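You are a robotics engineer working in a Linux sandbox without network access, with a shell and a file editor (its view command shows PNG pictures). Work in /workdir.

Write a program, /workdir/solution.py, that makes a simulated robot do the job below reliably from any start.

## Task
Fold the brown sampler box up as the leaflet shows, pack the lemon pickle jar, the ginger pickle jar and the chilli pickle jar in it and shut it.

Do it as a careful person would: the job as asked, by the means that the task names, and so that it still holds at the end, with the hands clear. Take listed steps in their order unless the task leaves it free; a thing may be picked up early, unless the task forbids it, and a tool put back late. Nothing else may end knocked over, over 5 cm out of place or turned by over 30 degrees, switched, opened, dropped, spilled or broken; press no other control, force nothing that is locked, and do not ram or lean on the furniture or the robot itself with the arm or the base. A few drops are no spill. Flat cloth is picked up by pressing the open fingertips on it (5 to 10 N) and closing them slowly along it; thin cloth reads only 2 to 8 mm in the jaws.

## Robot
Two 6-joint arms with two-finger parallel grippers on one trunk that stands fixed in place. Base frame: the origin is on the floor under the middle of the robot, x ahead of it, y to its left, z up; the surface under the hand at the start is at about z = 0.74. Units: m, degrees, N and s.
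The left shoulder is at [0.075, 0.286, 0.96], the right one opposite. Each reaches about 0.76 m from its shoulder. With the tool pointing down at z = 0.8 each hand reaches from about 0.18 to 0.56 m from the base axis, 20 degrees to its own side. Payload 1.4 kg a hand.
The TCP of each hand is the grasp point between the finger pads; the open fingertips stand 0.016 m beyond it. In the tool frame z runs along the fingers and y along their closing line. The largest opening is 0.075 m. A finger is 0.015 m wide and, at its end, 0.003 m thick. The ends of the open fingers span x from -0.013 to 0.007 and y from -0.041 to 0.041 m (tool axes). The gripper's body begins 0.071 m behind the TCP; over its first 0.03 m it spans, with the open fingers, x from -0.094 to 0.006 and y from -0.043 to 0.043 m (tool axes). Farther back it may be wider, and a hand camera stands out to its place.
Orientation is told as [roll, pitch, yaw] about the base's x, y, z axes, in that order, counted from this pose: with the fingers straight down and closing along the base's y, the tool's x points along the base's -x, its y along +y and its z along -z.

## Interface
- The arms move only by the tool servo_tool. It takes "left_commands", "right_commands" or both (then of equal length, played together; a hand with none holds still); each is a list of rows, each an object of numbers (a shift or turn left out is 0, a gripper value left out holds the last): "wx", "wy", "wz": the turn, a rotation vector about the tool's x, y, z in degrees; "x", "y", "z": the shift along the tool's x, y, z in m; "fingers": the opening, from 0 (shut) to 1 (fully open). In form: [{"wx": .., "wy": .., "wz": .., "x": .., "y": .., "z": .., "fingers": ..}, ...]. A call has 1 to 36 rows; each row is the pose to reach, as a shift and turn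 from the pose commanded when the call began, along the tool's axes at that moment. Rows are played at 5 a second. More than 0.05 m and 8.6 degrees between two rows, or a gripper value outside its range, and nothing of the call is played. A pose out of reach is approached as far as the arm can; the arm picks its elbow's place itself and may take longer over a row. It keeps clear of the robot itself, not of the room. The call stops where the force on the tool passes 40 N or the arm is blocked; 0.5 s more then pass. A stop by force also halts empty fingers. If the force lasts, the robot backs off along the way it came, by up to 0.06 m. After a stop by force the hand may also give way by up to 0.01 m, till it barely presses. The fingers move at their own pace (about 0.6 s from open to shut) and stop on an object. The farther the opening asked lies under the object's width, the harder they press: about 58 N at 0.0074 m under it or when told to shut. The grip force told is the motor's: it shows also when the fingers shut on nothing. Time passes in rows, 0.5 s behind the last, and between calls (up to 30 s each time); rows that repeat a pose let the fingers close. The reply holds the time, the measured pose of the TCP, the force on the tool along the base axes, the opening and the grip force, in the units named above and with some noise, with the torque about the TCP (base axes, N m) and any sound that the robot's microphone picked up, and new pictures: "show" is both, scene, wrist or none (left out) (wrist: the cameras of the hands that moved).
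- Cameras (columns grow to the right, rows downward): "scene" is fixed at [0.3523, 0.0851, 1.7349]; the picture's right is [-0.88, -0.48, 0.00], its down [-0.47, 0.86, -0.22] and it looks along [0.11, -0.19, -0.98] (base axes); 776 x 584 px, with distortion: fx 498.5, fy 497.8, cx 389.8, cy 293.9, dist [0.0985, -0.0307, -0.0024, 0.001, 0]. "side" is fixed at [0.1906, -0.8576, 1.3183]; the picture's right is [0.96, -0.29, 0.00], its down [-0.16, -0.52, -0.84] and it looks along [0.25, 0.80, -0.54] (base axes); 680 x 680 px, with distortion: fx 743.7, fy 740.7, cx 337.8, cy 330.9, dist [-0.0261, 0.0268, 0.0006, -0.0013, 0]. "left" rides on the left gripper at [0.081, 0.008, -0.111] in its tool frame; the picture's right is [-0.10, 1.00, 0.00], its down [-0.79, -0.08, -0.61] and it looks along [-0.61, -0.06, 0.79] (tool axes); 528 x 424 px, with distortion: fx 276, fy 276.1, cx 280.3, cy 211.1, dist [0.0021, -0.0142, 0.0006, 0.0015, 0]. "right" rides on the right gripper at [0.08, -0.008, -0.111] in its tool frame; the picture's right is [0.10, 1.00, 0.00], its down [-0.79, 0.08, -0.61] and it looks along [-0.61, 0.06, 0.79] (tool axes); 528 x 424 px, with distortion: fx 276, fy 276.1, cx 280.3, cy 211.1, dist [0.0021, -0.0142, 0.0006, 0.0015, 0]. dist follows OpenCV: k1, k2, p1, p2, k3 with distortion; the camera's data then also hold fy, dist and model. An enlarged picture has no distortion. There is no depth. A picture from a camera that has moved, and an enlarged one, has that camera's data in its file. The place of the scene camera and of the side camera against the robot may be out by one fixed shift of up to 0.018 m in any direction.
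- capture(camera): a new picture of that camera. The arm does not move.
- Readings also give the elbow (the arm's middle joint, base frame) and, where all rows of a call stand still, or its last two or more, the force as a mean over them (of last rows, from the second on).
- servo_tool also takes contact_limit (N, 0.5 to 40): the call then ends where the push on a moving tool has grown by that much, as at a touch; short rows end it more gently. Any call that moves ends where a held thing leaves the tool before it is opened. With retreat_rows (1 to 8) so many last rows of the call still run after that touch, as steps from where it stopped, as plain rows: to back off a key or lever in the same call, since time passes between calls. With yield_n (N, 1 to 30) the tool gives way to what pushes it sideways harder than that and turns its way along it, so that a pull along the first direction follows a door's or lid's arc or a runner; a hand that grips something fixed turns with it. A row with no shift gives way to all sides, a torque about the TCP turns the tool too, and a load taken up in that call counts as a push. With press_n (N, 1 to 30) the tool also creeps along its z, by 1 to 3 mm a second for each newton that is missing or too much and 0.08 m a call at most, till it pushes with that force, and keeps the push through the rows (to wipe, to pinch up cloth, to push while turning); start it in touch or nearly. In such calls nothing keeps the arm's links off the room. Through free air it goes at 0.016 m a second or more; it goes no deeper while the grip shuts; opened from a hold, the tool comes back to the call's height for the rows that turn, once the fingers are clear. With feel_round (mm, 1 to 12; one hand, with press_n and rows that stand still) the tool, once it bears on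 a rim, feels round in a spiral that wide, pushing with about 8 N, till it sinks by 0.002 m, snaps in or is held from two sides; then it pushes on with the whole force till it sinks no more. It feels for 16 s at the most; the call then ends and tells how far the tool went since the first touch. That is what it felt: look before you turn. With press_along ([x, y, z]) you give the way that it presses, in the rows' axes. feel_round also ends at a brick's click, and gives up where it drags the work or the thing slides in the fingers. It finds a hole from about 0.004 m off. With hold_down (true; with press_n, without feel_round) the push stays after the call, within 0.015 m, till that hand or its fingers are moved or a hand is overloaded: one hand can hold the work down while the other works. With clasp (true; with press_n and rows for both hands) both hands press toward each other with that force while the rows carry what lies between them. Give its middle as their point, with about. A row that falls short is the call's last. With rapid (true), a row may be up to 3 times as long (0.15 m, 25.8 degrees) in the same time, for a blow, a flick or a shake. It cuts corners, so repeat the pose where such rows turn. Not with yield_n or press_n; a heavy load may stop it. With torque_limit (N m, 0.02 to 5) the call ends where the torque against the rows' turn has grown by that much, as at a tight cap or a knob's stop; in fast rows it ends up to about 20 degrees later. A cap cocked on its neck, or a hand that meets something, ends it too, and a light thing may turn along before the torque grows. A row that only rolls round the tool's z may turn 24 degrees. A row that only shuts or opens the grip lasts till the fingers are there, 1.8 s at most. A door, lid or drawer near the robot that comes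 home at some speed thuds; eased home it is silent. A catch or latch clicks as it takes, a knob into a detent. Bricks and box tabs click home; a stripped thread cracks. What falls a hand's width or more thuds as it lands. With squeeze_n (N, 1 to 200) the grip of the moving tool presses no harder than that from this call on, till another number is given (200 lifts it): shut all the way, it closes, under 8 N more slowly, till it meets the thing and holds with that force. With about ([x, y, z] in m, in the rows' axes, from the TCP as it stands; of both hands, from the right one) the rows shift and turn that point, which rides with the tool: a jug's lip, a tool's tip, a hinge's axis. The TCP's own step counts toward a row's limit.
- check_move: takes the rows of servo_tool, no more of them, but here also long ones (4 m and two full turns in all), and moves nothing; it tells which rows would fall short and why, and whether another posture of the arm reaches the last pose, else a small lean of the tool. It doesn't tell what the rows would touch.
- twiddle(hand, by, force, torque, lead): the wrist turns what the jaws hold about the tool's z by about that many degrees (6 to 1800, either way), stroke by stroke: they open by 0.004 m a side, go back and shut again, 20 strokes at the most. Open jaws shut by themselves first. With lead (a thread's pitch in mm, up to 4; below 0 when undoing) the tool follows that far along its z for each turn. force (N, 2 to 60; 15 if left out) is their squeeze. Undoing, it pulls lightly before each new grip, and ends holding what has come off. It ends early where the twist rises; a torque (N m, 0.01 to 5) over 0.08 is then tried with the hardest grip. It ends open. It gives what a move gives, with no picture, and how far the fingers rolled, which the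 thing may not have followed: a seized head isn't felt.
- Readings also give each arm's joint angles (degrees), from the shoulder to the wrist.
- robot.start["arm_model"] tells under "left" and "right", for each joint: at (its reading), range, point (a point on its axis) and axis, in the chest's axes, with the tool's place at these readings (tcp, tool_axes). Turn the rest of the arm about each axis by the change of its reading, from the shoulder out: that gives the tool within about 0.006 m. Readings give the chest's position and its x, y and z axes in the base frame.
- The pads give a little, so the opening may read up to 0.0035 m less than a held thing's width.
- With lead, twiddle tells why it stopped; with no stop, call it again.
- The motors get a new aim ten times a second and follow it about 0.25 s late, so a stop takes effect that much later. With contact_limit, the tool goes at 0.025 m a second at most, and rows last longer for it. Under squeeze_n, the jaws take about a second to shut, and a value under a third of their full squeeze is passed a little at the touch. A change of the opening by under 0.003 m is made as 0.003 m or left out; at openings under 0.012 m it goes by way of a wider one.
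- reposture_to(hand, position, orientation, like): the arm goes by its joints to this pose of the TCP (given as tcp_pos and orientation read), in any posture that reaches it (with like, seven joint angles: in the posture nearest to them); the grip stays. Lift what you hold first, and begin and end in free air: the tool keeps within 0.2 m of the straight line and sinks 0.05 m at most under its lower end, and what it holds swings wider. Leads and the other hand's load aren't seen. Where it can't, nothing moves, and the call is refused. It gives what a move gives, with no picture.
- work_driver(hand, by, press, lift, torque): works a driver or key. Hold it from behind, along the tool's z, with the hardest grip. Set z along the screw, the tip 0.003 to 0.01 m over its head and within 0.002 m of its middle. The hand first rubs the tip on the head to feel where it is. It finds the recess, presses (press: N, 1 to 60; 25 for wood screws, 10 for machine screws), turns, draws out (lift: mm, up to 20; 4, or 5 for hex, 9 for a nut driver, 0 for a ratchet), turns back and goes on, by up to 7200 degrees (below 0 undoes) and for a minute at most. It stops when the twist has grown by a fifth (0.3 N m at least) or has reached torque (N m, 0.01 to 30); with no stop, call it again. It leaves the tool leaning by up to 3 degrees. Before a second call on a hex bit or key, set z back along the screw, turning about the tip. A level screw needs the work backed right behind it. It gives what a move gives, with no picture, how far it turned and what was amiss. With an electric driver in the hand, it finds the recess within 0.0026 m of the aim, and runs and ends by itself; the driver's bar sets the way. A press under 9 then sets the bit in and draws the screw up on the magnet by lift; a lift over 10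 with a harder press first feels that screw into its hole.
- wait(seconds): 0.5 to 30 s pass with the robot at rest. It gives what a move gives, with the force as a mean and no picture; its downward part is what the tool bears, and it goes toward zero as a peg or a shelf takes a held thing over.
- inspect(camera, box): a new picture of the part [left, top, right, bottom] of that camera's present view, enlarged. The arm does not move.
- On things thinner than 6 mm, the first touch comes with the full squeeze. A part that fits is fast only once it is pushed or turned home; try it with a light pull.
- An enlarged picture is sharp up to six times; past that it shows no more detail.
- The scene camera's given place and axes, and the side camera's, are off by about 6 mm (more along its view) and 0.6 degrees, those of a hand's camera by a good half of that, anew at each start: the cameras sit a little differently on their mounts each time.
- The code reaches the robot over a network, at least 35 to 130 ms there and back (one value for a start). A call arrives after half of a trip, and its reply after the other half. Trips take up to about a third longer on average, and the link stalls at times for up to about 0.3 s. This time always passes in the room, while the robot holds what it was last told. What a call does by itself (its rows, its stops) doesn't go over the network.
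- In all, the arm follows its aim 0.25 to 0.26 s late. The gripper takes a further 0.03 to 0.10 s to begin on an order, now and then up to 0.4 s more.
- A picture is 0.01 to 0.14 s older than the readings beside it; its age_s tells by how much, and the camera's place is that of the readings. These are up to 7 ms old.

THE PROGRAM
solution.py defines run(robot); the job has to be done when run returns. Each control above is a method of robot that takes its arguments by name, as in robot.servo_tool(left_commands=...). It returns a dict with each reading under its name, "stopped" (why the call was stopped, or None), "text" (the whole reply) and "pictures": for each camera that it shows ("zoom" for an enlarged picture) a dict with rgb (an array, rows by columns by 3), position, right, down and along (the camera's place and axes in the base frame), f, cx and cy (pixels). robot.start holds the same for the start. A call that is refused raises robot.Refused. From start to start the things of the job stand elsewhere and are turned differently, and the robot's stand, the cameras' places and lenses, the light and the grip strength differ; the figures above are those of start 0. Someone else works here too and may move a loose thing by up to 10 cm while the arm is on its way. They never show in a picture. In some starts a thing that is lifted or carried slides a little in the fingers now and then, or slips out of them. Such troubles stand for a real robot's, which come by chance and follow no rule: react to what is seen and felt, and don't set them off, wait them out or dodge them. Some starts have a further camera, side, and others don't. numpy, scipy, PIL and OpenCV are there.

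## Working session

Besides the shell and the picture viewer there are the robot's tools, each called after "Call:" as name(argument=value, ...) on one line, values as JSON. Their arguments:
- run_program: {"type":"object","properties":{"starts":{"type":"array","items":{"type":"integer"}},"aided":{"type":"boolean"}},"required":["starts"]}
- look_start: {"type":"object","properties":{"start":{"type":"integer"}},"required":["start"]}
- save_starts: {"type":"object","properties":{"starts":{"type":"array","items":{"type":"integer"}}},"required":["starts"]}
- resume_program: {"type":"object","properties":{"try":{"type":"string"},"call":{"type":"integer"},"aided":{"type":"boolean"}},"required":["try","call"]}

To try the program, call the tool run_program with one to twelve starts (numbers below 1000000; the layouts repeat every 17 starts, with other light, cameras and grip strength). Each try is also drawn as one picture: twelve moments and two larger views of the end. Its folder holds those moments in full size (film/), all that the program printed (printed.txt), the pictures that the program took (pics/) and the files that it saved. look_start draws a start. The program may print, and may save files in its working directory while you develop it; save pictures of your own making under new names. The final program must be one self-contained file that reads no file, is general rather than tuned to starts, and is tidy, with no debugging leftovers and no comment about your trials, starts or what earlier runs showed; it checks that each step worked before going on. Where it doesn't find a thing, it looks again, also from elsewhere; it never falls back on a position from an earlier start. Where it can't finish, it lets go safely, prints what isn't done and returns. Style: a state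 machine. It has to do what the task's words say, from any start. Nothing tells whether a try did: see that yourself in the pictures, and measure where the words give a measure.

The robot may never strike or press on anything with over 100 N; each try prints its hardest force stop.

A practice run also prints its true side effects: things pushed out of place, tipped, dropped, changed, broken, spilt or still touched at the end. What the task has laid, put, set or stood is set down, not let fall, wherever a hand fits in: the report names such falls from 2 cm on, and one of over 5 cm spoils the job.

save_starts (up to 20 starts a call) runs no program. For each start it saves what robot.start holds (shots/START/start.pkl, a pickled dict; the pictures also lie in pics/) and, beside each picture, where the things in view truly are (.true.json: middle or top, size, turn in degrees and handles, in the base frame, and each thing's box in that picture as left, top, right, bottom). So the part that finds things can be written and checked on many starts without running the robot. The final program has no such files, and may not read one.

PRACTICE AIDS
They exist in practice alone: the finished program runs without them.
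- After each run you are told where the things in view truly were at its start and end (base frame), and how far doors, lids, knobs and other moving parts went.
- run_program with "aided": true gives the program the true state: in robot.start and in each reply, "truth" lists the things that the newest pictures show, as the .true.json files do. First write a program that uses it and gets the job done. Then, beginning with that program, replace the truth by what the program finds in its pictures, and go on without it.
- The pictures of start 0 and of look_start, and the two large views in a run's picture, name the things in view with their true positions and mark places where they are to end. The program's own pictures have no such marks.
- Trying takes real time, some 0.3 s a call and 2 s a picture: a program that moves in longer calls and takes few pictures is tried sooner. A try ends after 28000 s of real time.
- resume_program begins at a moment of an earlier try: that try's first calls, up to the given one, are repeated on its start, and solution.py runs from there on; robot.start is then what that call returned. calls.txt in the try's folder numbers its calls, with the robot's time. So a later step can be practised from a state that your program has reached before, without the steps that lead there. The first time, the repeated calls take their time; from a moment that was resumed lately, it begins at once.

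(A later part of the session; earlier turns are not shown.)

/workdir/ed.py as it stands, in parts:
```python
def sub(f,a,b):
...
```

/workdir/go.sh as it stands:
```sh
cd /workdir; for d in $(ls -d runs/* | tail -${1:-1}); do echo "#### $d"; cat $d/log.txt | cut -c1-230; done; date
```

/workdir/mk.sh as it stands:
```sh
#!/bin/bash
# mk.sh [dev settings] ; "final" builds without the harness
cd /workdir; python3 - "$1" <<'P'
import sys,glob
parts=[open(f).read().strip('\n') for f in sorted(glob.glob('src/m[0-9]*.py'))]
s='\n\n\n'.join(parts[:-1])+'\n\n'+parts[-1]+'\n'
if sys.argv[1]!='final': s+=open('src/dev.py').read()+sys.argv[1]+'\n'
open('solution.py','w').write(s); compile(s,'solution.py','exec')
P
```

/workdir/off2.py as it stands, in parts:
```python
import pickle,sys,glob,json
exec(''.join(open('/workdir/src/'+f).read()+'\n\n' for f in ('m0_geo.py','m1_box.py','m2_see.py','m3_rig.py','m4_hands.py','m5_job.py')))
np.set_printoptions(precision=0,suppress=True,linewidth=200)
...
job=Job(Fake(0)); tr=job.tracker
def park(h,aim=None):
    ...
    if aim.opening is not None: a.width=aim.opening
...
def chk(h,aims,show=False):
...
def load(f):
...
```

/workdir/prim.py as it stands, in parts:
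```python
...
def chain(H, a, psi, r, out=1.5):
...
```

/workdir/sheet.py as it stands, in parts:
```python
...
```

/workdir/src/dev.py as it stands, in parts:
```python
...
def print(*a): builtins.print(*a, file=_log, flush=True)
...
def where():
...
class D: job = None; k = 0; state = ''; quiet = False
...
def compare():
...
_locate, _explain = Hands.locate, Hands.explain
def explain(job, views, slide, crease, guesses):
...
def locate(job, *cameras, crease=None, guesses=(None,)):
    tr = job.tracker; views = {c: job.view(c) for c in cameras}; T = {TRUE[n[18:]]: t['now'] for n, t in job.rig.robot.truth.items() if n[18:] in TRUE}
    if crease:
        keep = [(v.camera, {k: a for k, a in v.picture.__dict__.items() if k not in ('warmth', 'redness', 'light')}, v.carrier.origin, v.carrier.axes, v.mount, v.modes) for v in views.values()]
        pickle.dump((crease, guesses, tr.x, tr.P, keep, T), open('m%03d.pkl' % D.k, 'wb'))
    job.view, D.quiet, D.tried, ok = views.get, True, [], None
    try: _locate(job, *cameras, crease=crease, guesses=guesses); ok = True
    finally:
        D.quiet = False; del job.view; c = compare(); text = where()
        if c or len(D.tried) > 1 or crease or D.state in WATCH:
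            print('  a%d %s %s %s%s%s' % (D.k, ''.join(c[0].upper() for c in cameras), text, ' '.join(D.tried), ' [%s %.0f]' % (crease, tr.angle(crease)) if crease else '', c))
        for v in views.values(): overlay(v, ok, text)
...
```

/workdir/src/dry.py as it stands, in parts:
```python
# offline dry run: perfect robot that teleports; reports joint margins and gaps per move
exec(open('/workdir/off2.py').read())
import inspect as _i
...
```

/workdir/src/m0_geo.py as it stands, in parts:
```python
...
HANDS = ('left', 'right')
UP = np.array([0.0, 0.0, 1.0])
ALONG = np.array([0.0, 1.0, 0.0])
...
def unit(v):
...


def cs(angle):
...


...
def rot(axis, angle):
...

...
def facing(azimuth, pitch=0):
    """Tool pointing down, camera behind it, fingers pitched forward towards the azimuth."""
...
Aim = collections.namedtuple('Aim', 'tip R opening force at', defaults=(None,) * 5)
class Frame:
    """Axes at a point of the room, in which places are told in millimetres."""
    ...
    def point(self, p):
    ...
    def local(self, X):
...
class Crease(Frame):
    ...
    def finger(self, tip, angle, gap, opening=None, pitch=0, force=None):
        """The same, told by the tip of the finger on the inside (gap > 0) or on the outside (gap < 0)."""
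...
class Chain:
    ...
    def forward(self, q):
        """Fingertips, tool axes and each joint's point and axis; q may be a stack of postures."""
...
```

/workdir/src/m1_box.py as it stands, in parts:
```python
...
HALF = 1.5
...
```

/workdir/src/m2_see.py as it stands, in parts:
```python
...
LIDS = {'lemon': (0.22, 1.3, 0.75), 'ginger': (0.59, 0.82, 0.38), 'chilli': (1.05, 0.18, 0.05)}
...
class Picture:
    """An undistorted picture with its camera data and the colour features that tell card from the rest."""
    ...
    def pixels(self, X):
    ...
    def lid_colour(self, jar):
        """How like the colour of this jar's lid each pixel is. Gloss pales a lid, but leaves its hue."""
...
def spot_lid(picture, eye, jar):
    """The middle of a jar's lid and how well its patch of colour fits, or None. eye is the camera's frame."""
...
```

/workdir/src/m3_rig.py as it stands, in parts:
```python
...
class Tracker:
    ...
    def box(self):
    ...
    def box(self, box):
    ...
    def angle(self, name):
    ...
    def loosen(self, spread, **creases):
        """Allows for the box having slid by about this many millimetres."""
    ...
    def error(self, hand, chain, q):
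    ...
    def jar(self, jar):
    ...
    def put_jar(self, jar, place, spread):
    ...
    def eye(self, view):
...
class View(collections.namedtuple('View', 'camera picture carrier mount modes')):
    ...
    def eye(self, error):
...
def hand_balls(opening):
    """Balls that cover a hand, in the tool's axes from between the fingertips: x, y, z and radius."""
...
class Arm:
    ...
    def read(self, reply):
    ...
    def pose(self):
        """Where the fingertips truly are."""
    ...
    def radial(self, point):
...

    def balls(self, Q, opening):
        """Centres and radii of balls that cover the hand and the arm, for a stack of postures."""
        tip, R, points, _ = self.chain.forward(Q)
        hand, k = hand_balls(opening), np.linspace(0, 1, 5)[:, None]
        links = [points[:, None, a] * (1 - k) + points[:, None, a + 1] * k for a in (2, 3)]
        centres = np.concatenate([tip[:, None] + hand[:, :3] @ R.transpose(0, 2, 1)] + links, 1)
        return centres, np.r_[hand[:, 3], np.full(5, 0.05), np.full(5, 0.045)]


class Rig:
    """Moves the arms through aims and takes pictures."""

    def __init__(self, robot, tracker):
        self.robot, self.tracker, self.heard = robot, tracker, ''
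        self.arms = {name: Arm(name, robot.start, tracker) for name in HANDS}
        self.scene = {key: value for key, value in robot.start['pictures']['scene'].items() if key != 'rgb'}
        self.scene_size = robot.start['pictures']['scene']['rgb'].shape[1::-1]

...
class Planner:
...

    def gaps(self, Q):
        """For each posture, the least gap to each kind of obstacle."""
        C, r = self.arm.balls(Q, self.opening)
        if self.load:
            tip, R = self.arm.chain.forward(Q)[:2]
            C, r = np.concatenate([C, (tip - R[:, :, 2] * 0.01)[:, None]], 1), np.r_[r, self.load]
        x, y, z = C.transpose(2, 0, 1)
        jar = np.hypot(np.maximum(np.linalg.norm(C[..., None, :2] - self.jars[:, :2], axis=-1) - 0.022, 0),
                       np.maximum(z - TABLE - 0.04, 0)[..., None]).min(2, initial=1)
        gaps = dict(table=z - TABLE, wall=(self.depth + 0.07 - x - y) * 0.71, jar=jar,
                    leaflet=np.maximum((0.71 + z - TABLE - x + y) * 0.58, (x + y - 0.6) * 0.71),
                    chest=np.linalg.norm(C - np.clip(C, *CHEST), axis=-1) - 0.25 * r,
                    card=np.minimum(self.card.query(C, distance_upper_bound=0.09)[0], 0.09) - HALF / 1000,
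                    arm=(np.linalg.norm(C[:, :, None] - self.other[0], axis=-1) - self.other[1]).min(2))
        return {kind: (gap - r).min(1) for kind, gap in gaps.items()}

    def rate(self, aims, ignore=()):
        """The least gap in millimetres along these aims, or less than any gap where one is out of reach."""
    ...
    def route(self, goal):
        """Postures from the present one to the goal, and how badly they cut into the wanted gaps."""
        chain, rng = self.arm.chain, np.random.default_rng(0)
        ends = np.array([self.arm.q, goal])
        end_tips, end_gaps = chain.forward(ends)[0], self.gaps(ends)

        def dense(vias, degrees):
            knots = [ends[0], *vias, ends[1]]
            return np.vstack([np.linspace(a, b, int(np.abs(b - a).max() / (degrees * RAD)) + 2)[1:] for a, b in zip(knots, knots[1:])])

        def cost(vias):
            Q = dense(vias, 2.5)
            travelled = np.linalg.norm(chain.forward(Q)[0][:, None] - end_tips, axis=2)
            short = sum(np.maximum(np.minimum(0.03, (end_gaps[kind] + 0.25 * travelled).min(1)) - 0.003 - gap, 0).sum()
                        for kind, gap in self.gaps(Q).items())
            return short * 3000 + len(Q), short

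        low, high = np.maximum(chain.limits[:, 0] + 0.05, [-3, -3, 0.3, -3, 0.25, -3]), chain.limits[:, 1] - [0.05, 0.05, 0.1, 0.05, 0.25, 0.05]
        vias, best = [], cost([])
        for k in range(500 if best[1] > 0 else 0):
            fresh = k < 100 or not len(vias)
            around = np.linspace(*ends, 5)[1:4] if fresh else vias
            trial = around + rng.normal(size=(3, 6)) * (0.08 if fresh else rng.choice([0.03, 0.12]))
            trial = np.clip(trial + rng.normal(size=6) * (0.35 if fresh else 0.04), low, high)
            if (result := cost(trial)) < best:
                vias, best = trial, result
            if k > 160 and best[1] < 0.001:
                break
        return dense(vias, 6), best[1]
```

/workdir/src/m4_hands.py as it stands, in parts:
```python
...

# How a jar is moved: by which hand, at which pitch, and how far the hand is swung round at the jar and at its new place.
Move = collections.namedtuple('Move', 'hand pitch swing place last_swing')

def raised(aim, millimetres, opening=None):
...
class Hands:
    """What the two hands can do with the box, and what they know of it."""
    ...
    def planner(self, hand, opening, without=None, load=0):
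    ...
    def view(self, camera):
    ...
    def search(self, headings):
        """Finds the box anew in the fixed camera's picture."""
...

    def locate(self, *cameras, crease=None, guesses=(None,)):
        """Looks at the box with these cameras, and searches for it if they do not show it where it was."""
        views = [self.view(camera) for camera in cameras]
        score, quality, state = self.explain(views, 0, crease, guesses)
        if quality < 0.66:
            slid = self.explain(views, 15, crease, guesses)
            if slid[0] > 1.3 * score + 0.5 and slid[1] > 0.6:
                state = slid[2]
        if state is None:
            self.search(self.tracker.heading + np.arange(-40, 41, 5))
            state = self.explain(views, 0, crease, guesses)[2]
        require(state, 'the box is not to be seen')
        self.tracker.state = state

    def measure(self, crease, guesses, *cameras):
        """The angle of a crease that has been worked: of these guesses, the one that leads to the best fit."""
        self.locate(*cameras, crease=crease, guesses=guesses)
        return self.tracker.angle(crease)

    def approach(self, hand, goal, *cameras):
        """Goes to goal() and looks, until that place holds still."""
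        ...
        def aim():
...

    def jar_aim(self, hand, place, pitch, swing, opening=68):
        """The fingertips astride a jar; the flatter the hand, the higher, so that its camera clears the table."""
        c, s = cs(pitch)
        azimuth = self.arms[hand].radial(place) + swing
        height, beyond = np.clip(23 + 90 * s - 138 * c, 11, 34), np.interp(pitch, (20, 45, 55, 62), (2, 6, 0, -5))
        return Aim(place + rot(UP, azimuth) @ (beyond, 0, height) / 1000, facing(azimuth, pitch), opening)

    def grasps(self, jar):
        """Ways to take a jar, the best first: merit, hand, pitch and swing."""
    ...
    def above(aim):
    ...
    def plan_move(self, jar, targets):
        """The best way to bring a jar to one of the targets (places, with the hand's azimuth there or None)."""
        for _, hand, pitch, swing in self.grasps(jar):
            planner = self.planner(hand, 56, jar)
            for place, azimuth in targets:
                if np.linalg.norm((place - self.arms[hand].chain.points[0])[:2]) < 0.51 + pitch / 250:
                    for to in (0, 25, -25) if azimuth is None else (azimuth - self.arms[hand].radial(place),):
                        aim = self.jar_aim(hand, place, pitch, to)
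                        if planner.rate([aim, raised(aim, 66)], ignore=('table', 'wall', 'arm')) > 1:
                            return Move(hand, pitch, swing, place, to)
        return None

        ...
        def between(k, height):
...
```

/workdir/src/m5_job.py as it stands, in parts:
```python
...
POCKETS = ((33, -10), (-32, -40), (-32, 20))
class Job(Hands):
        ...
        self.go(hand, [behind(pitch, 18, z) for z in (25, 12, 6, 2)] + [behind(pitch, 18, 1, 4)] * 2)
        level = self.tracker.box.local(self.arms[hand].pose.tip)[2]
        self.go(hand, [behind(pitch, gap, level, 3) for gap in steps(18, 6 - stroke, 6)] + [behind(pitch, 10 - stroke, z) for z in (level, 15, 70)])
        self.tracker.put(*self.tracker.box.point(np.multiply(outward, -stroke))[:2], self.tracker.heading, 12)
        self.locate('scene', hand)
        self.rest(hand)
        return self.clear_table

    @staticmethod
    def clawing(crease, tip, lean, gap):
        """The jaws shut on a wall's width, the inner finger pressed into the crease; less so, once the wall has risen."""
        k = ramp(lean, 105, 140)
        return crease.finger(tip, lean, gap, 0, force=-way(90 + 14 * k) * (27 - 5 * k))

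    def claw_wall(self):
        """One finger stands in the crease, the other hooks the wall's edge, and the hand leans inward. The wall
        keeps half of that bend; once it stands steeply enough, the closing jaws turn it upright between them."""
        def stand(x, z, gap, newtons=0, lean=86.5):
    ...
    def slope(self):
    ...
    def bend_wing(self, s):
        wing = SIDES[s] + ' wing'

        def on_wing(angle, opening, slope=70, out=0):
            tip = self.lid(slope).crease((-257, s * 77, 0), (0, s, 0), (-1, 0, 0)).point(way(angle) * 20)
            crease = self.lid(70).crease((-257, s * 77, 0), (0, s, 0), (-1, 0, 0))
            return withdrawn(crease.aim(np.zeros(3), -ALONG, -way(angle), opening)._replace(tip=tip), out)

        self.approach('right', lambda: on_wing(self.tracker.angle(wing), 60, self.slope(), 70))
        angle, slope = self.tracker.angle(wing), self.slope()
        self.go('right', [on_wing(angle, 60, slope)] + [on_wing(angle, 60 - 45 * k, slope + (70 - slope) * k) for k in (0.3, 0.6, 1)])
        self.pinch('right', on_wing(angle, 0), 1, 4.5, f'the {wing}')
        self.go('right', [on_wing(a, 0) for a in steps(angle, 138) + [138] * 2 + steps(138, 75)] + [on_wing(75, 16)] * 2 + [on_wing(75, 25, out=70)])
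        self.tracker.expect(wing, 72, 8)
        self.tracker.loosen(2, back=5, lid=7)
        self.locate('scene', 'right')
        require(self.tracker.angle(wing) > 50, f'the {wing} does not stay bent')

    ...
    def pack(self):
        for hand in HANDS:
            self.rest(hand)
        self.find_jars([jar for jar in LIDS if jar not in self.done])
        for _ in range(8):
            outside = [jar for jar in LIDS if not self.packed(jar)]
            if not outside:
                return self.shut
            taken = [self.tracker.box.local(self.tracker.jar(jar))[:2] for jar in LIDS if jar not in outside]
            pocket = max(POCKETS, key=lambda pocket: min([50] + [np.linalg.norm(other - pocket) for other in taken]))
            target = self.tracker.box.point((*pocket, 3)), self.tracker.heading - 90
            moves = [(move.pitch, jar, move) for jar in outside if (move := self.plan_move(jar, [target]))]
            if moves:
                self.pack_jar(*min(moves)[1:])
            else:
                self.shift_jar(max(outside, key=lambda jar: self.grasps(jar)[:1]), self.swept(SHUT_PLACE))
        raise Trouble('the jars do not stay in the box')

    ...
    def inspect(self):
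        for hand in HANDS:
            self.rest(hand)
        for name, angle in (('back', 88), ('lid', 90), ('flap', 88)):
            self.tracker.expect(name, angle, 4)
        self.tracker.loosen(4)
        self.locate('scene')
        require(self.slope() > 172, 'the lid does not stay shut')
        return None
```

```bash
cd /workdir && cat > /tmp/e.py <<'E'
exec(open('/workdir/ed.py').read())
between('m4_hands.py','    def locate(self','    def measure(self','''    def locate(self, *cameras, crease=None, guesses=(None,)):
        """Looks at the box with these cameras, and searches for it if they do not show it where it was."""
        views = [self.view(camera) for camera in cameras]
        score, quality, state = self.explain(views, 0, crease, guesses)
        if quality < 0.66:
            slid = self.explain(views, 15, crease, guesses)
            if slid[0] > 1.3 * score + 0.5 and slid[1] > 0.6:
                state = slid[2]
        if state is None:
            if 'scene' not in cameras:
                return self.locate('scene', *cameras, crease=crease, guesses=guesses)
            self.search(self.tracker.heading + np.arange(-40, 41, 5))
            state = self.explain(views, 0, crease, guesses)[2]
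        self.tracker.state = state or self.tracker.state

''')
sub('m5_job.py',"self.approach('right', lambda: on_wing(self.tracker.angle(wing), 60, self.slope(), 70))","self.tracker.loosen(1, back=2, lid=4)\n        self.approach('right', lambda: on_wing(self.tracker.angle(wing), 60, self.slope(), 70), 'scene')")
E
cat ed.py; python3 /tmp/e.py; sed -n '/def locate/,/def measure/p' src/m4_hands.py
python3 - <<'E'
s=open('/workdir/src/dev.py').read()
s=s.replace("""    job.view, D.quiet, D.tried, ok = views.get, True, [], None
    try: _locate(job, *cameras, crease=crease, guesses=guesses); ok = True
    finally:
        D.quiet = False; del job.view; c = compare(); text = where()""","""    job.view, D.quiet, D.tried, ok = (lambda c: views.get(c) or Hands.view(job, c)), True, [], None
    try: _locate(job, *cameras, crease=crease, guesses=guesses); ok = True
    finally:
        D.quiet = False; job.__dict__.pop('view', 0); c = compare(); text = where()""")
open('/workdir/src/dev.py','w').write(s)
E
./mk.sh "WATCH={'wings':'','flap':''};STOP='shut'"
```

```text
def sub(f,a,b):
    f='/workdir/src/'+f; s=open(f).read(); assert s.count(a)==1,(f,a,s.count(a)); open(f,'w').write(s.replace(a,b))
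def between(f,a,b,new):
    f='/workdir/src/'+f; s=open(f).read(); assert s.count(a)==1,(f,a,s.count(a)); i=s.index(a); j=len(s) if b is None else s.index(b,i+1); open(f,'w').write(s[:i]+new+s[j:])
    def locate(self, *cameras, crease=None, guesses=(None,)):
        """Looks at the box with these cameras, and searches for it if they do not show it where it was."""
        views = [self.view(camera) for camera in cameras]
        score, quality, state = self.explain(views, 0, crease, guesses)
        if quality < 0.66:
            slid = self.explain(views, 15, crease, guesses)
            if slid[0] > 1.3 * score + 0.5 and slid[1] > 0.6:
                state = slid[2]
        if state is None:
            if 'scene' not in cameras:
                return self.locate('scene', *cameras, crease=crease, guesses=guesses)
            self.search(self.tracker.heading + np.arange(-40, 41, 5))
            state = self.explain(views, 0, crease, guesses)[2]
        self.tracker.state = state or self.tracker.state

    def measure(self, crease, guesses, *cameras):
```

Call:
resume_program(try="093_start13", call=208, aided=true)

```text
start 13: the program ran to its end; ended at 539 s after 81 calls; force stops 0; side effects: none; picture: runs/094_start13/film.png
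truly, at the start (base frame, m): brown sampler box middle [0.503, -0.16, 0.741], turned 155.0 degrees; lemon pickle jar middle [0.582, 0.055, 0.76], turned 112.0 degrees; brown sampler box inside top [0.503, -0.162, 0.743], turned 155.0 degrees; ginger pickle jar middle [0.44, 0.176, 0.76], turned 132.0 degrees; chilli pickle jar middle [0.687, -0.004, 0.76], turned 164.0 degrees; brown sampler box right side middle [0.407, -0.116, 0.741], turned to 0.0 degrees (shut 90.0, open 0.0); brown sampler box right back ear middle [0.361, -0.217, 0.741], turned to 0.0 degrees (shut 90.0, open 0.0); brown sampler box right front ear middle [0.454, -0.014, 0.741], turned to -0.0 degrees (shut 90.0, open 0.0); brown sampler box right lid wing middle [0.324, -0.32, 0.741], turned to 0.0 degrees (shut 90.0, open 0.0); brown sampler box back wall middle [0.457, -0.261, 0.741], turned to -0.0 degrees (shut 90.0, open 0.0); brown sampler box inner wall middle [0.573, -0.009, 0.741], turned to 0.0 degrees (shut 90.0, open 0.0); brown sampler box wall top middle [0.561, -0.034, 0.741], turned to -0.0 degrees (shut 90.0, open 0.0); brown sampler box lid middle [0.413, -0.358, 0.741], turned to 0.0 degrees (shut 90.0, open 0.0); brown sampler box front wall middle [0.55, -0.059, 0.741], turned to -0.0 degrees (shut 90.0, open 0.0); brown sampler box left side middle [0.6, -0.205, 0.741], turned to 0.0 degrees (shut 90.0, open 0.0); brown sampler box left back ear middle [0.553, -0.305, 0.741], turned to 0.0 degrees (shut 90.0, open 0.0)
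truly, at the end (base frame, m): brown sampler box middle [0.396, -0.035, 0.741], turned 165.0 degrees; lemon pickle jar middle [0.601, 0.118, 0.76], turned 101.0 degrees; brown sampler box inside top [0.395, -0.037, 0.743], turned 165.0 degrees; ginger pickle jar middle [0.416, -0.005, 0.763], turned 134.0 degrees; chilli pickle jar middle [0.428, -0.078, 0.763], turned 174.0 degrees; brown sampler box front wall middle [0.419, 0.049, 0.766], turned to 89.6 degrees (shut 90.0, open 0.0); brown sampler box wall top middle [0.418, 0.045, 0.791], turned to 75.4 degrees (shut 90.0, open 0.0); brown sampler box inner wall middle [0.417, 0.042, 0.768], turned to 103.5 degrees (shut 90.0, open 0.0); brown sampler box left side middle [0.475, -0.057, 0.766], turned to 88.6 degrees (shut 90.0, open 0.0); brown sampler box left back ear middle [0.427, -0.13, 0.767], turned to 88.6 degrees (shut 90.0, open 0.0); brown sampler box right side middle [0.317, -0.014, 0.766], turned to 88.6 degrees (shut 90.0, open 0.0); brown sampler box back wall middle [0.367, -0.142, 0.744], turned to 6.2 degrees (shut 90.0, open 0.0); brown sampler box right back ear middle [0.321, -0.102, 0.767], turned to 88.4 degrees (shut 90.0, open 0.0); brown sampler box left lid wing middle [0.421, -0.231, 0.82], turned to 94.9 degrees (shut 90.0, open 0.0); brown sampler box lid middle [0.345, -0.222, 0.804], turned to 38.2 degrees (shut 90.0, open 0.0); brown sampler box right lid wing middle [0.275, -0.192, 0.82], turned to 94.8 degrees (shut 90.0, open 0.0)
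truly, parts that move: brown sampler box right side turns from 90 (shut) to 0 (open) degrees: 0 at the start, 0 to 88.8 on the way, 88.6 at the end; brown sampler box right back ear turns from 90 (shut) to 0 (open) degrees: 0 at the start, 0 to 89.5 on the way, 88.4 at the end; brown sampler box right front ear turns from 90 (shut) to 0 (open) degrees: -0 at the start, -0 to 89.9 on the way, 89.6 at the end; brown sampler box right lid wing turns from 90 (shut) to 0 (open) degrees: 0 at the start, 0 to 172 on the way, 94.8 at the end; brown sampler box back wall turns from 90 (shut) to 0 (open) degrees: -0 at the start, -0.1 to 29.7 on the way, 6.2 at the end; brown sampler box inner wall turns from 90 (shut) to 0 (open) degrees: 0 at the start, 0 to 104.1 on the way, 103.5 at the end; brown sampler box wall top turns from 90 (shut) to 0 (open) degrees: -0 at the start, -0 to 79.9 on the way, 75.4 at the end; brown sampler box lid turns from 90 (shut) to 0 (open) degrees: 0 at the start, -2.8 to 67.5 on the way, 38.2 at the end
```

```bash
/workdir/go.sh
```

```text
#### runs/094_start13
resumed 0.0019 /workdir/runs/093_start13/snap208.pkl
== wings call 208 t385 cpu1
  a0 SR approach<bend_wing:1652 0:24.0/0.84 fro=90-5 top=77+0 inn=104-4 lid=53+0 Fwa=89-1 FBea=89-4 Nwa=89-0 NFea=90-2 NBea=88+1 box(412 -36 60 t0) err(1 4 -0.5)
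    bend_wing:1654 r tip[-173.   97.  135.] F[2. 1. 1.] w15.2 g0 
    pinch<bend_wing:1655 r tip[-173.   97.  135.] F[2. 0. 0.] w2.1 g55 
    bend_wing:1656 r tip[-180.   83.  206.] F[ 0. -0. -2.] w25.1 g0 
  a2 SR bend_wing:1659 0:29.3/0.85 lid=46+0 fla=-2+1 FFea=90-2 Nwi=66-3
  a4 R approach<squeeze_wing:1670 0:7.1/0.84
    squeeze_wing:1671 r tip[-169.  110.  131.] F[ 2. -1.  1.] w53.0 g0 
    squeeze_wing:1672 r tip[-172.   44.  130.] F[-2.  3.  0.] w14.4 g6 
    squeeze_wing:1674 r tip[-176.   46.  128.] F[-0.  3. -0.] w2.9 g55 
    squeeze_wing:1676 r tip[-204.  104.  215.] F[-0.  1. -2.] w44.6 g0 
  a5 SR squeeze_wing:1679 0:23.4/0.66 lid=47-6 Nwi=95+3 box(421 -37 62 t1)
  a7 SR approach<bend_wing:1652 0:19.5/0.91
    bend_wing:1654 r tip[-172.  -96.  136.] F[-1.  1.  0.] w15.4 g0 
    pinch<bend_wing:1655 r tip[-173.  -96.  136.] F[ 0. -3.  0.] w2.1 g55 
    bend_wing:1656 r tip[-179.  -83.  207.] F[-1.  1. -2.] w25.1 g0 
  a9 SR bend_wing:1659 0:31.2/0.84 lid=49+1 fla=-4+3 Fwi=67-0 box(418 -37 61 t0)
  a11 R approach<squeeze_wing:1670 0:4.4/0.65 15:5.8/0.72 lid=49+4
    squeeze_wing:1671 r tip[-163. -113.  130.] F[-1.  2.  1.] w53.0 g0 
    squeeze_wing:1672 r tip[-166.  -44.  130.] F[-0. -5.  1.] w14.6 g7 
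    squeeze_wing:1674 r tip[-171.  -45.  127.] F[-0. -4.  1.] w3.2 g55 
    squeeze_wing:1676 r tip[-190. -104.  216.] F[ 0.  0. -2.] w44.8 g0 
  a12 SR squeeze_wing:1679 0:19.7/0.91 Fwi=95-4 box(410 -36 58 t0)
== flap call 242 t453 cpu7
    carry<flap:1692 l tip[72. 43. 12.] F[0. 2. 4.] w8.6 g56 
  a14 SL carry<flap:1692 0:21.6/0.63 15:21.3/0.62 bac=18-3 box(396 -34 75 t0)
  a16 R approach<flap:1694 0:12.7/0.91 lid=51+0 Nwa=89+2
  a17 R approach<flap:1694 0:8.4/0.84
    flap:1695 r tip[-198.   27.  187.] F[ 0. -0. -0.] w12.0 g0 
    pinch<flap:1697 r tip[-202.   26.  185.] F[-1.  2.  0.] w2.1 g56 
    flap:1698 r tip[-215.   52.  188.] F[-3.  1. -2.] w30.0 g0 
  a18 SL flap:1703 0:27.3/0.66 15:27.4/0.66 fro=90+0 bac=6+4 lid=38-3 fla=67+7
    let_go<flap:1705 l tip[82. 23. 80.] F[ 1. -0. -3.] w28.5 g0 
== pack call 257 t482 cpu10
  a20 S find_jars<pack:1716 s0.91 z5 Fwi=95-1
  a21 L look_out<pick:1228 s0.89 z4 top=75-4 inn=104+0
  a22 L pick<pack_jar:1732 s0.82 z4 top=75-8 inn=104+4
  a23 L pack_jar:1735 s0.90 z7 NBea=88-3
  a26 L pick<pack_jar:1732 NONE
  a27 L pack_jar:1735 s0.80 z7 fro=90-2 inn=104+7
  a29 R look_out<pick:1228 s0.58 z4 FFea=90-5
  a30 R pick<pack_jar:1732 NONE
TROUBLE the lemon jar is not in the jaws [('pack', 1726), ('pack_jar', 1732), ('pick', 1238), ('pinch', 1082)]
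  a31 
  a32 
  a33 
END call 289 t539 cpu18
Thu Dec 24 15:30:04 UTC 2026
```

```bash
cd /workdir/runs/094_start13 && python3 /workdir/sheet.py /workdir/v/a.png 3 528 a018.png a020.png a027.png a029.png a030.png a031.png a032.png a033.png; tail -12 calls.txt
```

```text
278 522.0 s capture
279 522.4 s capture
280 527.3 s servo_tool
281 532.3 s servo_tool
282 532.4 s capture
283 535.2 s servo_tool
284 535.3 s capture
285 537.2 s servo_tool
286 539.0 s servo_tool
287 539.1 s inspect
288 539.3 s capture
289 539.4 s capture
```

View /workdir/v/a.png

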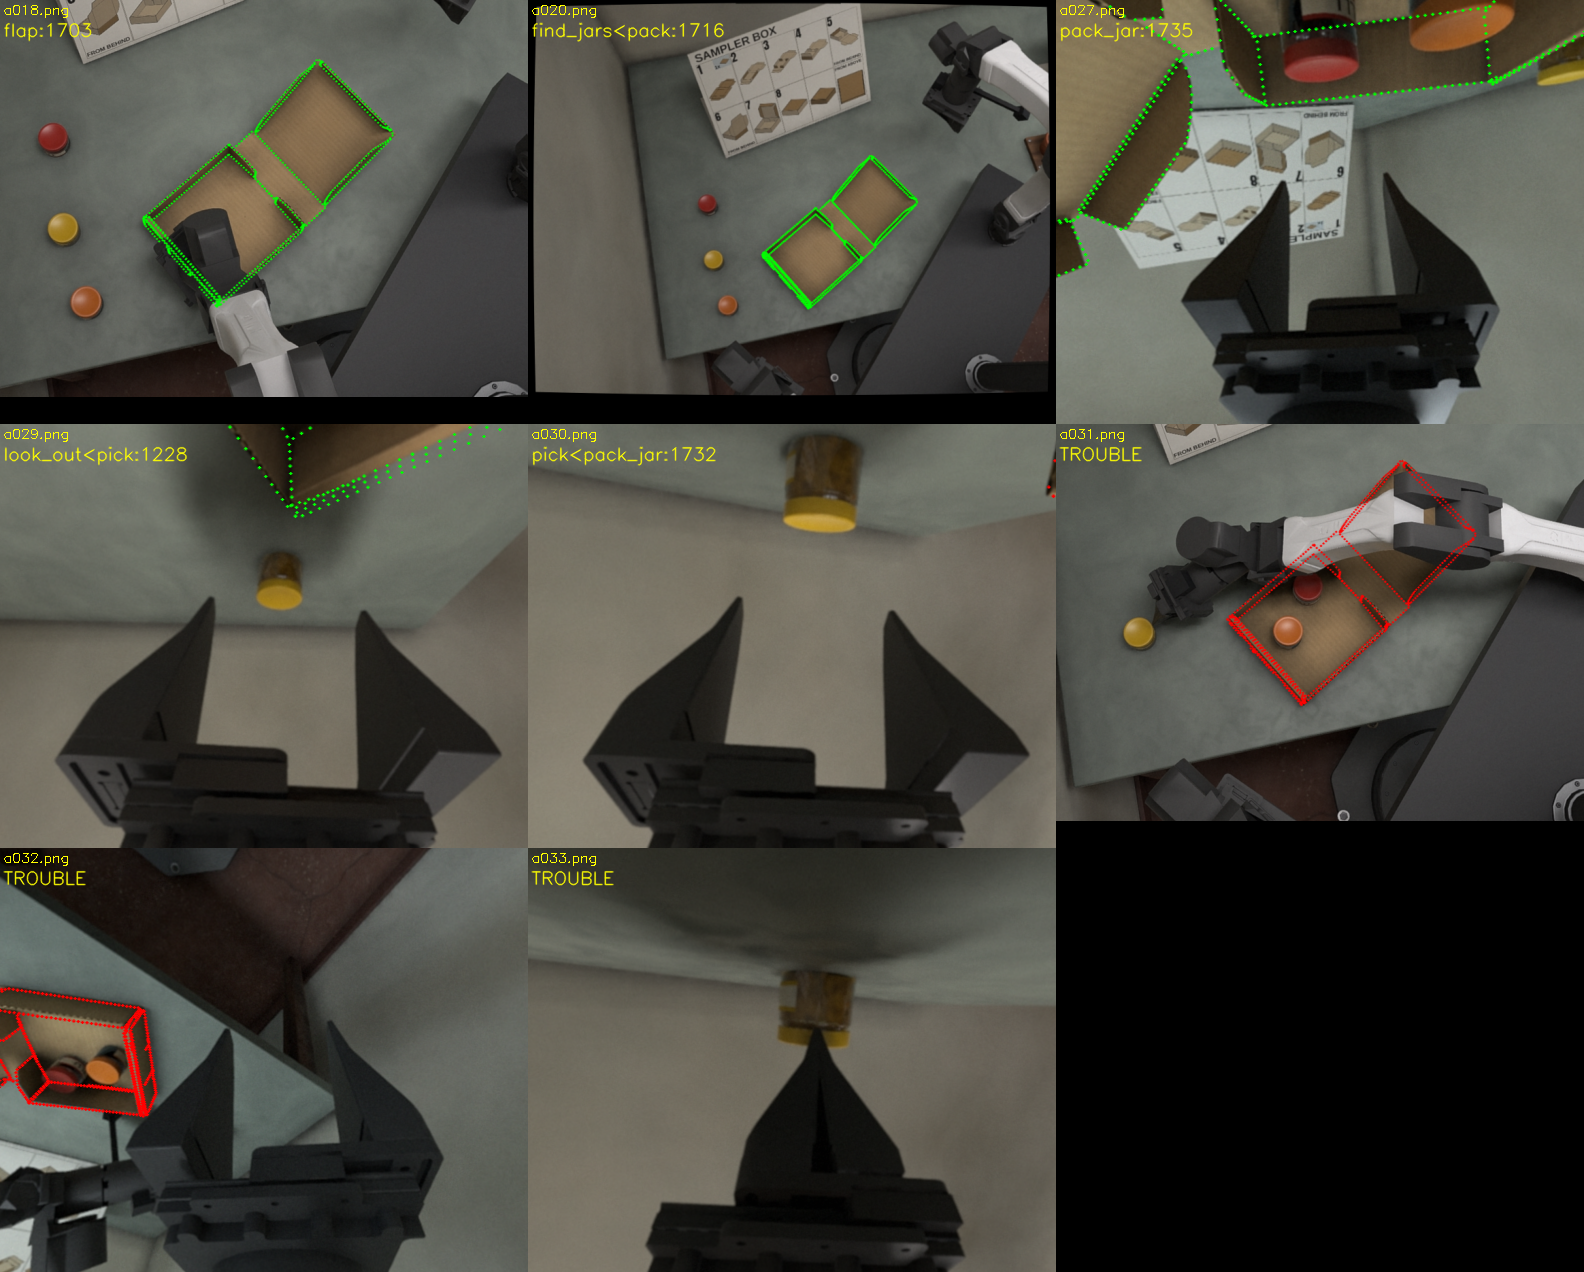

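```bash
cd /workdir && cat > /tmp/t.py <<'E'
exec(open('/workdir/off2.py').read())
load('/workdir/runs/094_start13/snap257.pkl')
for h in HANDS: park(h)
print({j:tr.jar(j)*1000 for j in LIDS}, job.depth)
tr.put_jar('ginger',tr.box.point((33,-10,0)),1); tr.put_jar('chilli',tr.box.point((-32,-40,0)),1)
for g in job.grasps('lemon'): print(g,end=' ')
print()
pl=tr.box.point((-32,20,3))
for hand in HANDS:
  for pitch in (22,30,45,55,62):
    P=job.planner(hand,56,'lemon'); aim=job.jar_aim(hand,pl,pitch,-15-job.arms[hand].radial(pl))
    print(hand,pitch,chk(hand,[aim._replace(opening=56),raised(aim,66,56)])[:2], P.rate([aim,raised(aim,66)],ignore=('table','wall','arm')))
print(job.plan_move('lemon',[(pl,-15)]))
E
python3 /tmp/t.py
```

```text
{'lemon': array([592., 106., 740.]), 'ginger': array([503., 176., 740.]), 'chilli': array([689.,  -0., 740.])} 0.7
(1.5, 'left', 45, 0) (1.0999999999999996, 'left', 38, 25) (np.float64(0.2228309168827547), 'left', 38, 0) (0.0, 'left', 50, 0) (-1.5, 'left', 55, 0) (-2.6999999999999993, 'left', 59, 0) (np.float64(-3.35076526641934), 'left', 30, 0) (-3.599999999999998, 'left', 62, 0) (np.float64(-3.8157149639631935), 'left', 45, 25) (np.float64(-5.152123811459749), 'left', 30, 25) (-5.5, 'right', 50, 25) (np.float64(-6.168197635039579), 'left', 22, -25) (np.float64(-6.628454421526023), 'left', 22, 0) (-7.0, 'right', 55, 25) (np.float64(-7.438381054565664), 'left', 50, 25) (-8.2, 'right', 59, 25) (np.float64(-8.852211709099624), 'left', 30, -25) (-9.099999999999998, 'right', 62, 25) (np.float64(-10.477044523211564), 'left', 55, 25) (np.float64(-11.41342427545194), 'right', 50, 0) (np.float64(-11.426816235650934), 'left', 38, -25) (np.float64(-12.036655183918796), 'right', 45, 0) (np.float64(-12.815486268530588), 'left', 59, 25) (np.float64(-13.569259471704868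), 'left', 45, -25) (np.float64(-14.512522502835974), 'right', 55, 0) (np.float64(-14.610571601336034), 'left', 62, 25) (np.float64(-15.079294301941133), 'left', 50, -25) (np.float64(-15.65720876770619), 'right', 59, 0) (np.float64(-16.530225358796564), 'left', 55, -25) (np.float64(-17.65491037456389), 'left', 59, -25) (np.float64(-18.452741556763595), 'left', 62, -25) (np.float64(-19.42273254999096), 'right', 62, 0) 
left 22 (52, {'table': 17, 'wall': 267, 'jar': 21, 'leaflet': 149, 'chest': 59, 'card': -6, 'arm': 239}) -5.551156143448284
left 30 (64, {'table': 17, 'wall': 271, 'jar': 24, 'leaflet': 151, 'chest': 49, 'card': -7, 'arm': 244}) -6.8597396131665525
left 45 (58, {'table': 18, 'wall': 277, 'jar': 27, 'leaflet': 154, 'chest': 37, 'card': -7, 'arm': 255}) -6.962955574911398
left 55 (51, {'table': 9, 'wall': 283, 'jar': 35, 'leaflet': 165, 'chest': 14, 'card': -8, 'arm': 267}) -7.839668148719141
left 62 (45, {'table': 6, 'wall': 286, 'jar': 42, 'leaflet': 179, 'chest': -2, 'card': -1, 'arm': 264}) -2.332662098532501
right 22 (55, {'table': 11, 'wall': 261, 'jar': 14, 'leaflet': 155, 'chest': 62, 'card': 3, 'arm': 198}) 3.020617263909741
right 30 (58, {'table': 11, 'wall': 273, 'jar': 16, 'leaflet': 156, 'chest': 51, 'card': 0, 'arm': 188}) 0.4423605267381472
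right 45 (50, {'table': 9, 'wall': 286, 'jar': 18, 'leaflet': 156, 'chest': 39, 'card': -1, 'arm': 173}) -1.2318983712666063
right 55 (40, {'table': 8, 'wall': 297, 'jar': 24, 'leaflet': 165, 'chest': 20, 'card': -5, 'arm': 165}) -4.893941465009344
right 62 (32, {'table': 4, 'wall': 301, 'jar': 29, 'leaflet': 178, 'chest': 4, 'card': 1, 'arm': 161}) 1.17890994874199
Move(hand='right', pitch=62, swing=25, place=array([ 0., -0.,  1.]), last_swing=-53.25632798725946)
```

```bash
cd /workdir && ls runs/094_start13/pics | head -4 && cat runs/094_start13/pics/*left.json | head -c 600; echo; cat > /tmp/t.py <<'E'
exec(open('/workdir/off2.py').read())
import json,os
def widths(picture, eye, jar):
    mask = cv2.morphologyEx((picture.lid_colour(jar) > 0.5).astype(np.uint8), cv2.MORPH_CLOSE, np.ones((3, 3)))
    f=spot_lid(picture,eye,jar)
    if not f: return
    place=f[0]; c=picture.pixels(eye.local(place)/1000)
    rim = np.array([(22 * cs(a)[0], 22 * cs(a)[1], z) for a in range(0, 360, 15) for z in (-3.5, 3.5)]) / 1000
    side=unit(np.cross(place-eye.origin,UP))
    for contour in cv2.findContours(mask, cv2.RETR_EXTERNAL, cv2.CHAIN_APPROX_NONE)[0]:
        if cv2.pointPolygonTest(cv2.convexHull(contour),tuple(map(float,c)),False)>0:
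            rays=unit(np.c_[(contour[:,0]-picture.centre)/picture.f,np.ones(len(contour))])@eye.axes.T
            w=np.ptp(rays@side); d=np.linalg.norm(place-eye.origin)
            return d*1000, math.degrees(math.asin((eye.origin[2]-place[2])/d)), w*d*1000, w*picture.f, f[1]
for d in sorted(glob.glob('runs/07[5-9]*'))+sorted(glob.glob('runs/094*')):
    for f in sorted(glob.glob(d+'/pics/*left.png')+glob.glob(d+'/pics/*right.png'))[:60]:
        if not os.path.exists(f[:-3]+'json'): continue
        data=json.load(open(f[:-3]+'json')); data['rgb']=cv2.imread(f)[:,:,::-1].copy()
        if 'position' not in data: continue
        p=Picture(data)
        for j in LIDS:
            r=widths(p,Frame(p.position,p.axes),j)
            if r and r[0]<230 and r[4]>.7: print(f[5:16],f[-13:-4],j[:3],'d%.0f el%.0f W%.1f px%.0f fit%.2f'%r)
E
python3 /tmp/t.py | tail -40
```

```text
254_left.json
254_left.png
257_zoom.json
257_zoom.png
{"position": [0.327, 0.1051, 0.8103], "right": [0.565, 0.8211, 0.0809], "down": [0.164, -0.2078, 0.9644], "along": [0.8086, -0.5315, -0.2522], "f": 276.0, "cx": 280.3, "cy": 211.1, "fy": 276.1, "dist": [0.0021, -0.0142, 0.0006, 0.0015, 0], "model": "radial", "age_s": 0.105}{"position": [0.2733, 0.0799, 0.8094], "right": [0.3278, 0.9428, 0.0604], "down": [0.2192, -0.1381, 0.9659], "along": [0.919, -0.3034, -0.252], "f": 276.0, "cx": 280.3, "cy": 211.1, "fy": 276.1, "dist": [0.0021, -0.0142, 0.0006, 0.0015, 0], "model": "radial", "age_s": 0.097}{"position": [0.2732, 0.0796, 0.8093], "right": [0.
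075_start0/ 021_right lem d204 el46 W43.0 px58 fit0.87
075_start0/ 023_right lem d174 el41 W43.4 px69 fit0.87
075_start6/ /020_left gin d203 el58 W41.3 px56 fit0.81
075_start6/ /029_left gin d181 el53 W41.3 px63 fit0.80
075_start6/ 035_right chi d168 el44 W41.5 px68 fit0.84
075_start6/ 041_right chi d175 el55 W39.2 px62 fit0.73
075_start7/ /021_left chi d203 el50 W41.4 px56 fit0.82
075_start7/ /032_left gin d210 el59 W43.0 px57 fit0.87
075_start7/ /034_left gin d169 el42 W41.7 px68 fit0.82
075_start7/ /041_left gin d184 el49 W42.3 px63 fit0.85
075_start7/ /045_left lem d173 el27 W43.0 px69 fit0.81
075_start7/ /052_left lem d178 el35 W42.8 px66 fit0.84
076_start13 /020_left lem d213 el42 W42.6 px55 fit0.84
076_start13 /029_left lem d204 el47 W42.4 px57 fit0.86
076_start13 /032_left gin d221 el57 W41.2 px51 fit0.81
078_start13 /132_left gin d193 el32 W43.8 px63 fit0.86
078_start13 /150_left gin d202 el34 W43.9 px60 fit0.87
094_start13 /311_left gin d216 el54 W41.8 px53 fit0.87
094_start13 /313_left gin d185 el31 W44.2 px66 fit0.85
094_start13 /318_left gin d206 el39 W45.1 px61 fit0.85
094_start13 /321_left lem d207 el43 W43.7 px58 fit0.86
```

```bash
cd /workdir && cat > /tmp/e.py <<'E'
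exec(open('/workdir/ed.py').read())
between('m3_rig.py','    def balls(self','class Rig:','''    def balls(self, Q, opening, errors=None):
        """Centres and radii of balls that cover the hand and the arm, for a stack of postures with these errors of pose."""
        errors = self.errors(Q) if errors is None else errors
        tip, R, points, _ = self.chain.forward(Q)
        hand, k = hand_balls(opening), np.linspace(0, 1, 5)[:, None]
        offsets = hand[:, :3] @ R.transpose(0, 2, 1)
        links = [points[:, None, a] * (1 - k) + points[:, None, a + 1] * k for a in (2, 3)]
        centres = np.concatenate([(tip + errors[:, :3])[:, None] + offsets + np.cross(errors[:, None, 3:], offsets)] + links, 1)
        return centres, np.r_[hand[:, 3], np.full(5, 0.05), np.full(5, 0.045)]

    def errors(self, Q):
        return np.array([self.tracker.error(self.name, self.chain, q) for q in Q])


''')
sub('m3_rig.py','''    def gaps(self, Q):
        """For each posture, the least gap to each kind of obstacle."""
        C, r = self.arm.balls(Q, self.opening)
        if self.load:
            tip, R = self.arm.chain.forward(Q)[:2]
            C, r = np.concatenate([C, (tip - R[:, :, 2] * 0.01)[:, None]], 1), np.r_[r, self.load]''','''    def gaps(self, Q, errors=None):
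        """For each posture, the least gap to each kind of obstacle."""
        C, r = self.arm.balls(Q, self.opening, errors)
        if self.load:
            C, r = np.concatenate([C, C[:, [0, 13]].mean(1)[:, None]], 1), np.r_[r, self.load]''')
sub('m3_rig.py','end_tips, end_gaps = chain.forward(ends)[0], self.gaps(ends)','end_tips, end_gaps, end_errors = chain.forward(ends)[0], self.gaps(ends), self.arm.errors(ends)')
sub('m3_rig.py','for kind, gap in self.gaps(Q).items())\n            return short','for kind, gap in self.gaps(Q, np.linspace(*end_errors, len(Q))).items())\n            return short')
sub('m4_hands.py','''# How a jar is moved: by which hand, at which pitch, and how far the hand is swung round at the jar and at its new place.
Move = collections.namedtuple('Move', 'hand pitch swing place last_swing')''','''# Grips on a jar, each reaching farther than the last: the hand's pitch, and how far the fingertips pass the jar's middle.
GRIPS = ((22, 3), (30, 5), (38, 7), (45, 8), (50, 8), (55, 8), (59, 7), (62, 5), (62, 1), (62, -3))

# How a jar is moved: by which hand, in which grip, and how far the hand is swung round at the jar and at its new place.
Move = collections.namedtuple('Move', 'hand grip swing place last_swing')''')
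between('m4_hands.py','    def jar_aim(self','    @staticmethod\n    def above','''    def jar_aim(self, hand, place, grip, swing, opening=68):
        """The fingertips astride a jar; the flatter the hand, the higher, so that its camera clears the table."""
        (c, s), azimuth = cs(grip[0]), self.arms[hand].radial(place) + swing
        height = np.clip(23 + 90 * s - 138 * c, 11, 34)
        return Aim(place + rot(UP, azimuth) @ (grip[1], 0, height) / 1000, facing(azimuth, grip[0]), opening)

    def grasps(self, jar):
        """Ways to take a jar, the best first: merit, hand, grip and swing."""
        place, options = self.tracker.jar(jar), []
        for hand in HANDS:
            planner = self.planner(hand, 68, jar)
            for (rank, grip), swing in itertools.product(enumerate(GRIPS), (0, 25, -25)):
                aim = self.jar_aim(hand, place, grip, swing)
                room = planner.rate([self.above(aim), aim], ignore=('table', 'arm'))
                if room > -5:
                    options.append((min(room, 12) - 2.2 * rank - 0.1 * abs(swing) + 3 * (hand == 'left'), hand, grip, swing))
        return sorted(options, reverse=True)

''')
between('m4_hands.py','        for _, hand, pitch, swing in self.grasps','        return None','''        for _, hand, grip, swing in self.grasps(jar):
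            planner = self.planner(hand, 56, jar)
            for place, azimuth in targets:
                if np.linalg.norm((place - self.arms[hand].chain.points[0])[:2]) < 0.51 + grip[0] / 250:
                    for to in (0, 25, -25) if azimuth is None else (azimuth - self.arms[hand].radial(place),):
                        aim = self.jar_aim(hand, place, grip, to)
                        if planner.rate([aim, raised(aim, 66)], ignore=('table', 'wall', 'arm')) > 0:
                            return Move(hand, grip, swing, place, to)
''')
s=open('src/m4_hands.py').read().replace('move.pitch','move.grip'); open('src/m4_hands.py','w').write(s)
s=open('src/m5_job.py').read().replace('move.pitch','move.grip'); open('src/m5_job.py','w').write(s)
E
python3 /tmp/e.py; cat > /tmp/t.py <<'E'
exec(open('/workdir/off2.py').read())
print(hand_balls(50)[[0,13]]*1000, np.degrees(job.arms['left'].chain.limits).T)
load('/workdir/runs/094_start13/snap257.pkl')
for h in HANDS: park(h)
for u,v in POCKETS:
  pl=tr.box.point((u,v,3))
  for hand in HANDS:
    print((u,v),hand,[round(job.planner(hand,56,'lemon').rate([aim,raised(aim,66)],ignore=('table','wall','arm'))) for grip in GRIPS for aim in [job.jar_aim(hand,pl,grip,-15-job.arms[hand].radial(pl))]])
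  print([job.plan_move(j,[(pl,-15)])[:3] for j in LIDS])
L=pickle.load(open('lay.pkl','rb')); print(type(L), L[10] if not isinstance(L,dict) else L[10])
E
python3 /tmp/t.py
```

```text
[[  2.  27.  -5.   5.]
 [  2. -27.  -5.   5.]] [[-148.  -88.    2.  -88.    2. -118.]
 [ 173.  118.  175.   88.  178.  118.]]
(33, -10) left [-2, -3, -3, -3, -6, -4, -2, 0, 0, 0]
(33, -10) right [-2, -3, -3, -3, -6, -4, -1, 0, 0, 0]
[('left', (62, 5), 0), ('left', (62, 5), 0), ('left', (62, 5), 0)]
(-32, -40) left [9, 9, 8, 8, 4, 4, 7, 10, 11, 11]
(-32, -40) right [9, 9, 8, 8, 5, 5, 8, 10, 12, 12]
[('left', (50, 8), 25), ('left', (45, 8), 0), ('left', (55, 8), 0)]
(-32, 20) left [7, 5, 3, 2, -1, 0, 4, 6, 5, 5]
(-32, 20) right [7, 5, 3, 2, -1, 1, 4, 6, 6, 5]
[('left', (45, 8), 25), ('left', (45, 8), 0), ('left', (55, 8), 0)]
<class 'dict'> {'box': (0.443, 0.019, 50.0), 'jars': {'lemon': [0.639, 0.212], 'ginger': [0.679, 0.127], 'chilli': [0.747, -0.003]}}
```

```bash
cd /workdir && sed -i 's/^POCKETS = .*/POCKETS = ((26, -12), (-30, -42), (-30, 16))/' src/m5_job.py && cat > /tmp/t.py <<'E'
exec(open('/workdir/off2.py').read())
load('/workdir/runs/094_start13/snap257.pkl')
for h in HANDS: park(h)
def at_back(u, z, lean=16, newtons=0,pitch=8):
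    crease = tr.box.crease((-86.5, 0, HALF), (-1, 0, 0), ALONG)
    return crease.finger(np.array([-86.5 - u, 0, z - HALF]), lean, -75, pitch=pitch, force=unit([-1, 0, -0.3]) * newtons)
for u,z,l,p in ((-290,25,26,8),(-290,25,26,20),(-290,40,35,15),(-270,25,26,8),(-250,20,22,8),(-210,25,26,8),(-180,11,19,8),(-160,11,16,8),(-122,11,16,8),(-88,34,16,8),(-88,34,56,8)):
    print(u,z,l,p,chk('right',[at_back(u,z,l,0,p)]))
E
python3 /tmp/t.py
```

```text
-290 25 26 8 (25, {'table': 21, 'wall': 506, 'jar': 430, 'leaflet': -35, 'chest': 15, 'card': 22, 'arm': 524}, array([-37.,  40., 123.,  40.,  27., -32.]))
-290 25 26 20 (21, {'table': 21, 'wall': 508, 'jar': 433, 'leaflet': -2, 'chest': -1, 'card': 22, 'arm': 523}, array([-40.,  32., 139.,  13.,  23., -16.]))
-290 40 35 15 (30, {'table': 37, 'wall': 497, 'jar': 424, 'leaflet': 17, 'chest': 9, 'card': 7, 'arm': 511}, array([-34.,  24., 138.,  19.,  32., -13.]))
-270 25 26 8 (23, {'table': 21, 'wall': 488, 'jar': 415, 'leaflet': -25, 'chest': 21, 'card': 8, 'arm': 506}, array([-33.,  38., 127.,  31.,  25., -24.]))
-250 20 22 8 (19, {'table': 16, 'wall': 475, 'jar': 403, 'leaflet': -29, 'chest': 24, 'card': 0, 'arm': 494}, array([-30.,  40., 129.,  26.,  21., -21.]))
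-210 25 26 8 (22, {'table': 21, 'wall': 436, 'jar': 369, 'leaflet': 11, 'chest': 37, 'card': -6, 'arm': 454}, array([-20.,  32., 139.,   0.,  24.,   4.]))
-180 11 19 8 (16, {'table': 6, 'wall': 418, 'jar': 349, 'leaflet': 6, 'chest': 42, 'card': -9, 'arm': 441}, array([-17.,  40., 141., -23.,  18.,  17.]))
-160 11 16 8 (15, {'table': 3, 'wall': 403, 'jar': 334, 'leaflet': 15, 'chest': 46, 'card': -14, 'arm': 427}, array([-14.,  44., 144., -41.,  17.,  30.]))
-122 11 16 8 (20, {'table': 3, 'wall': 370, 'jar': 300, 'leaflet': 41, 'chest': 56, 'card': -16, 'arm': 396}, array([ -5.,  47., 146., -62.,  22.,  47.]))
-88 34 16 8 (21, {'table': 26, 'wall': 340, 'jar': 275, 'leaflet': 68, 'chest': 65, 'card': -42, 'arm': 359}, array([  1.,  43., 146., -67.,  28.,  57.]))
-88 34 56 8 (46, {'table': 32, 'wall': 301, 'jar': 232, 'leaflet': 109, 'chest': 85, 'card': 10, 'arm': 322}, array([ 18.,  23., 129.,  -1.,  65.,  40.]))
```

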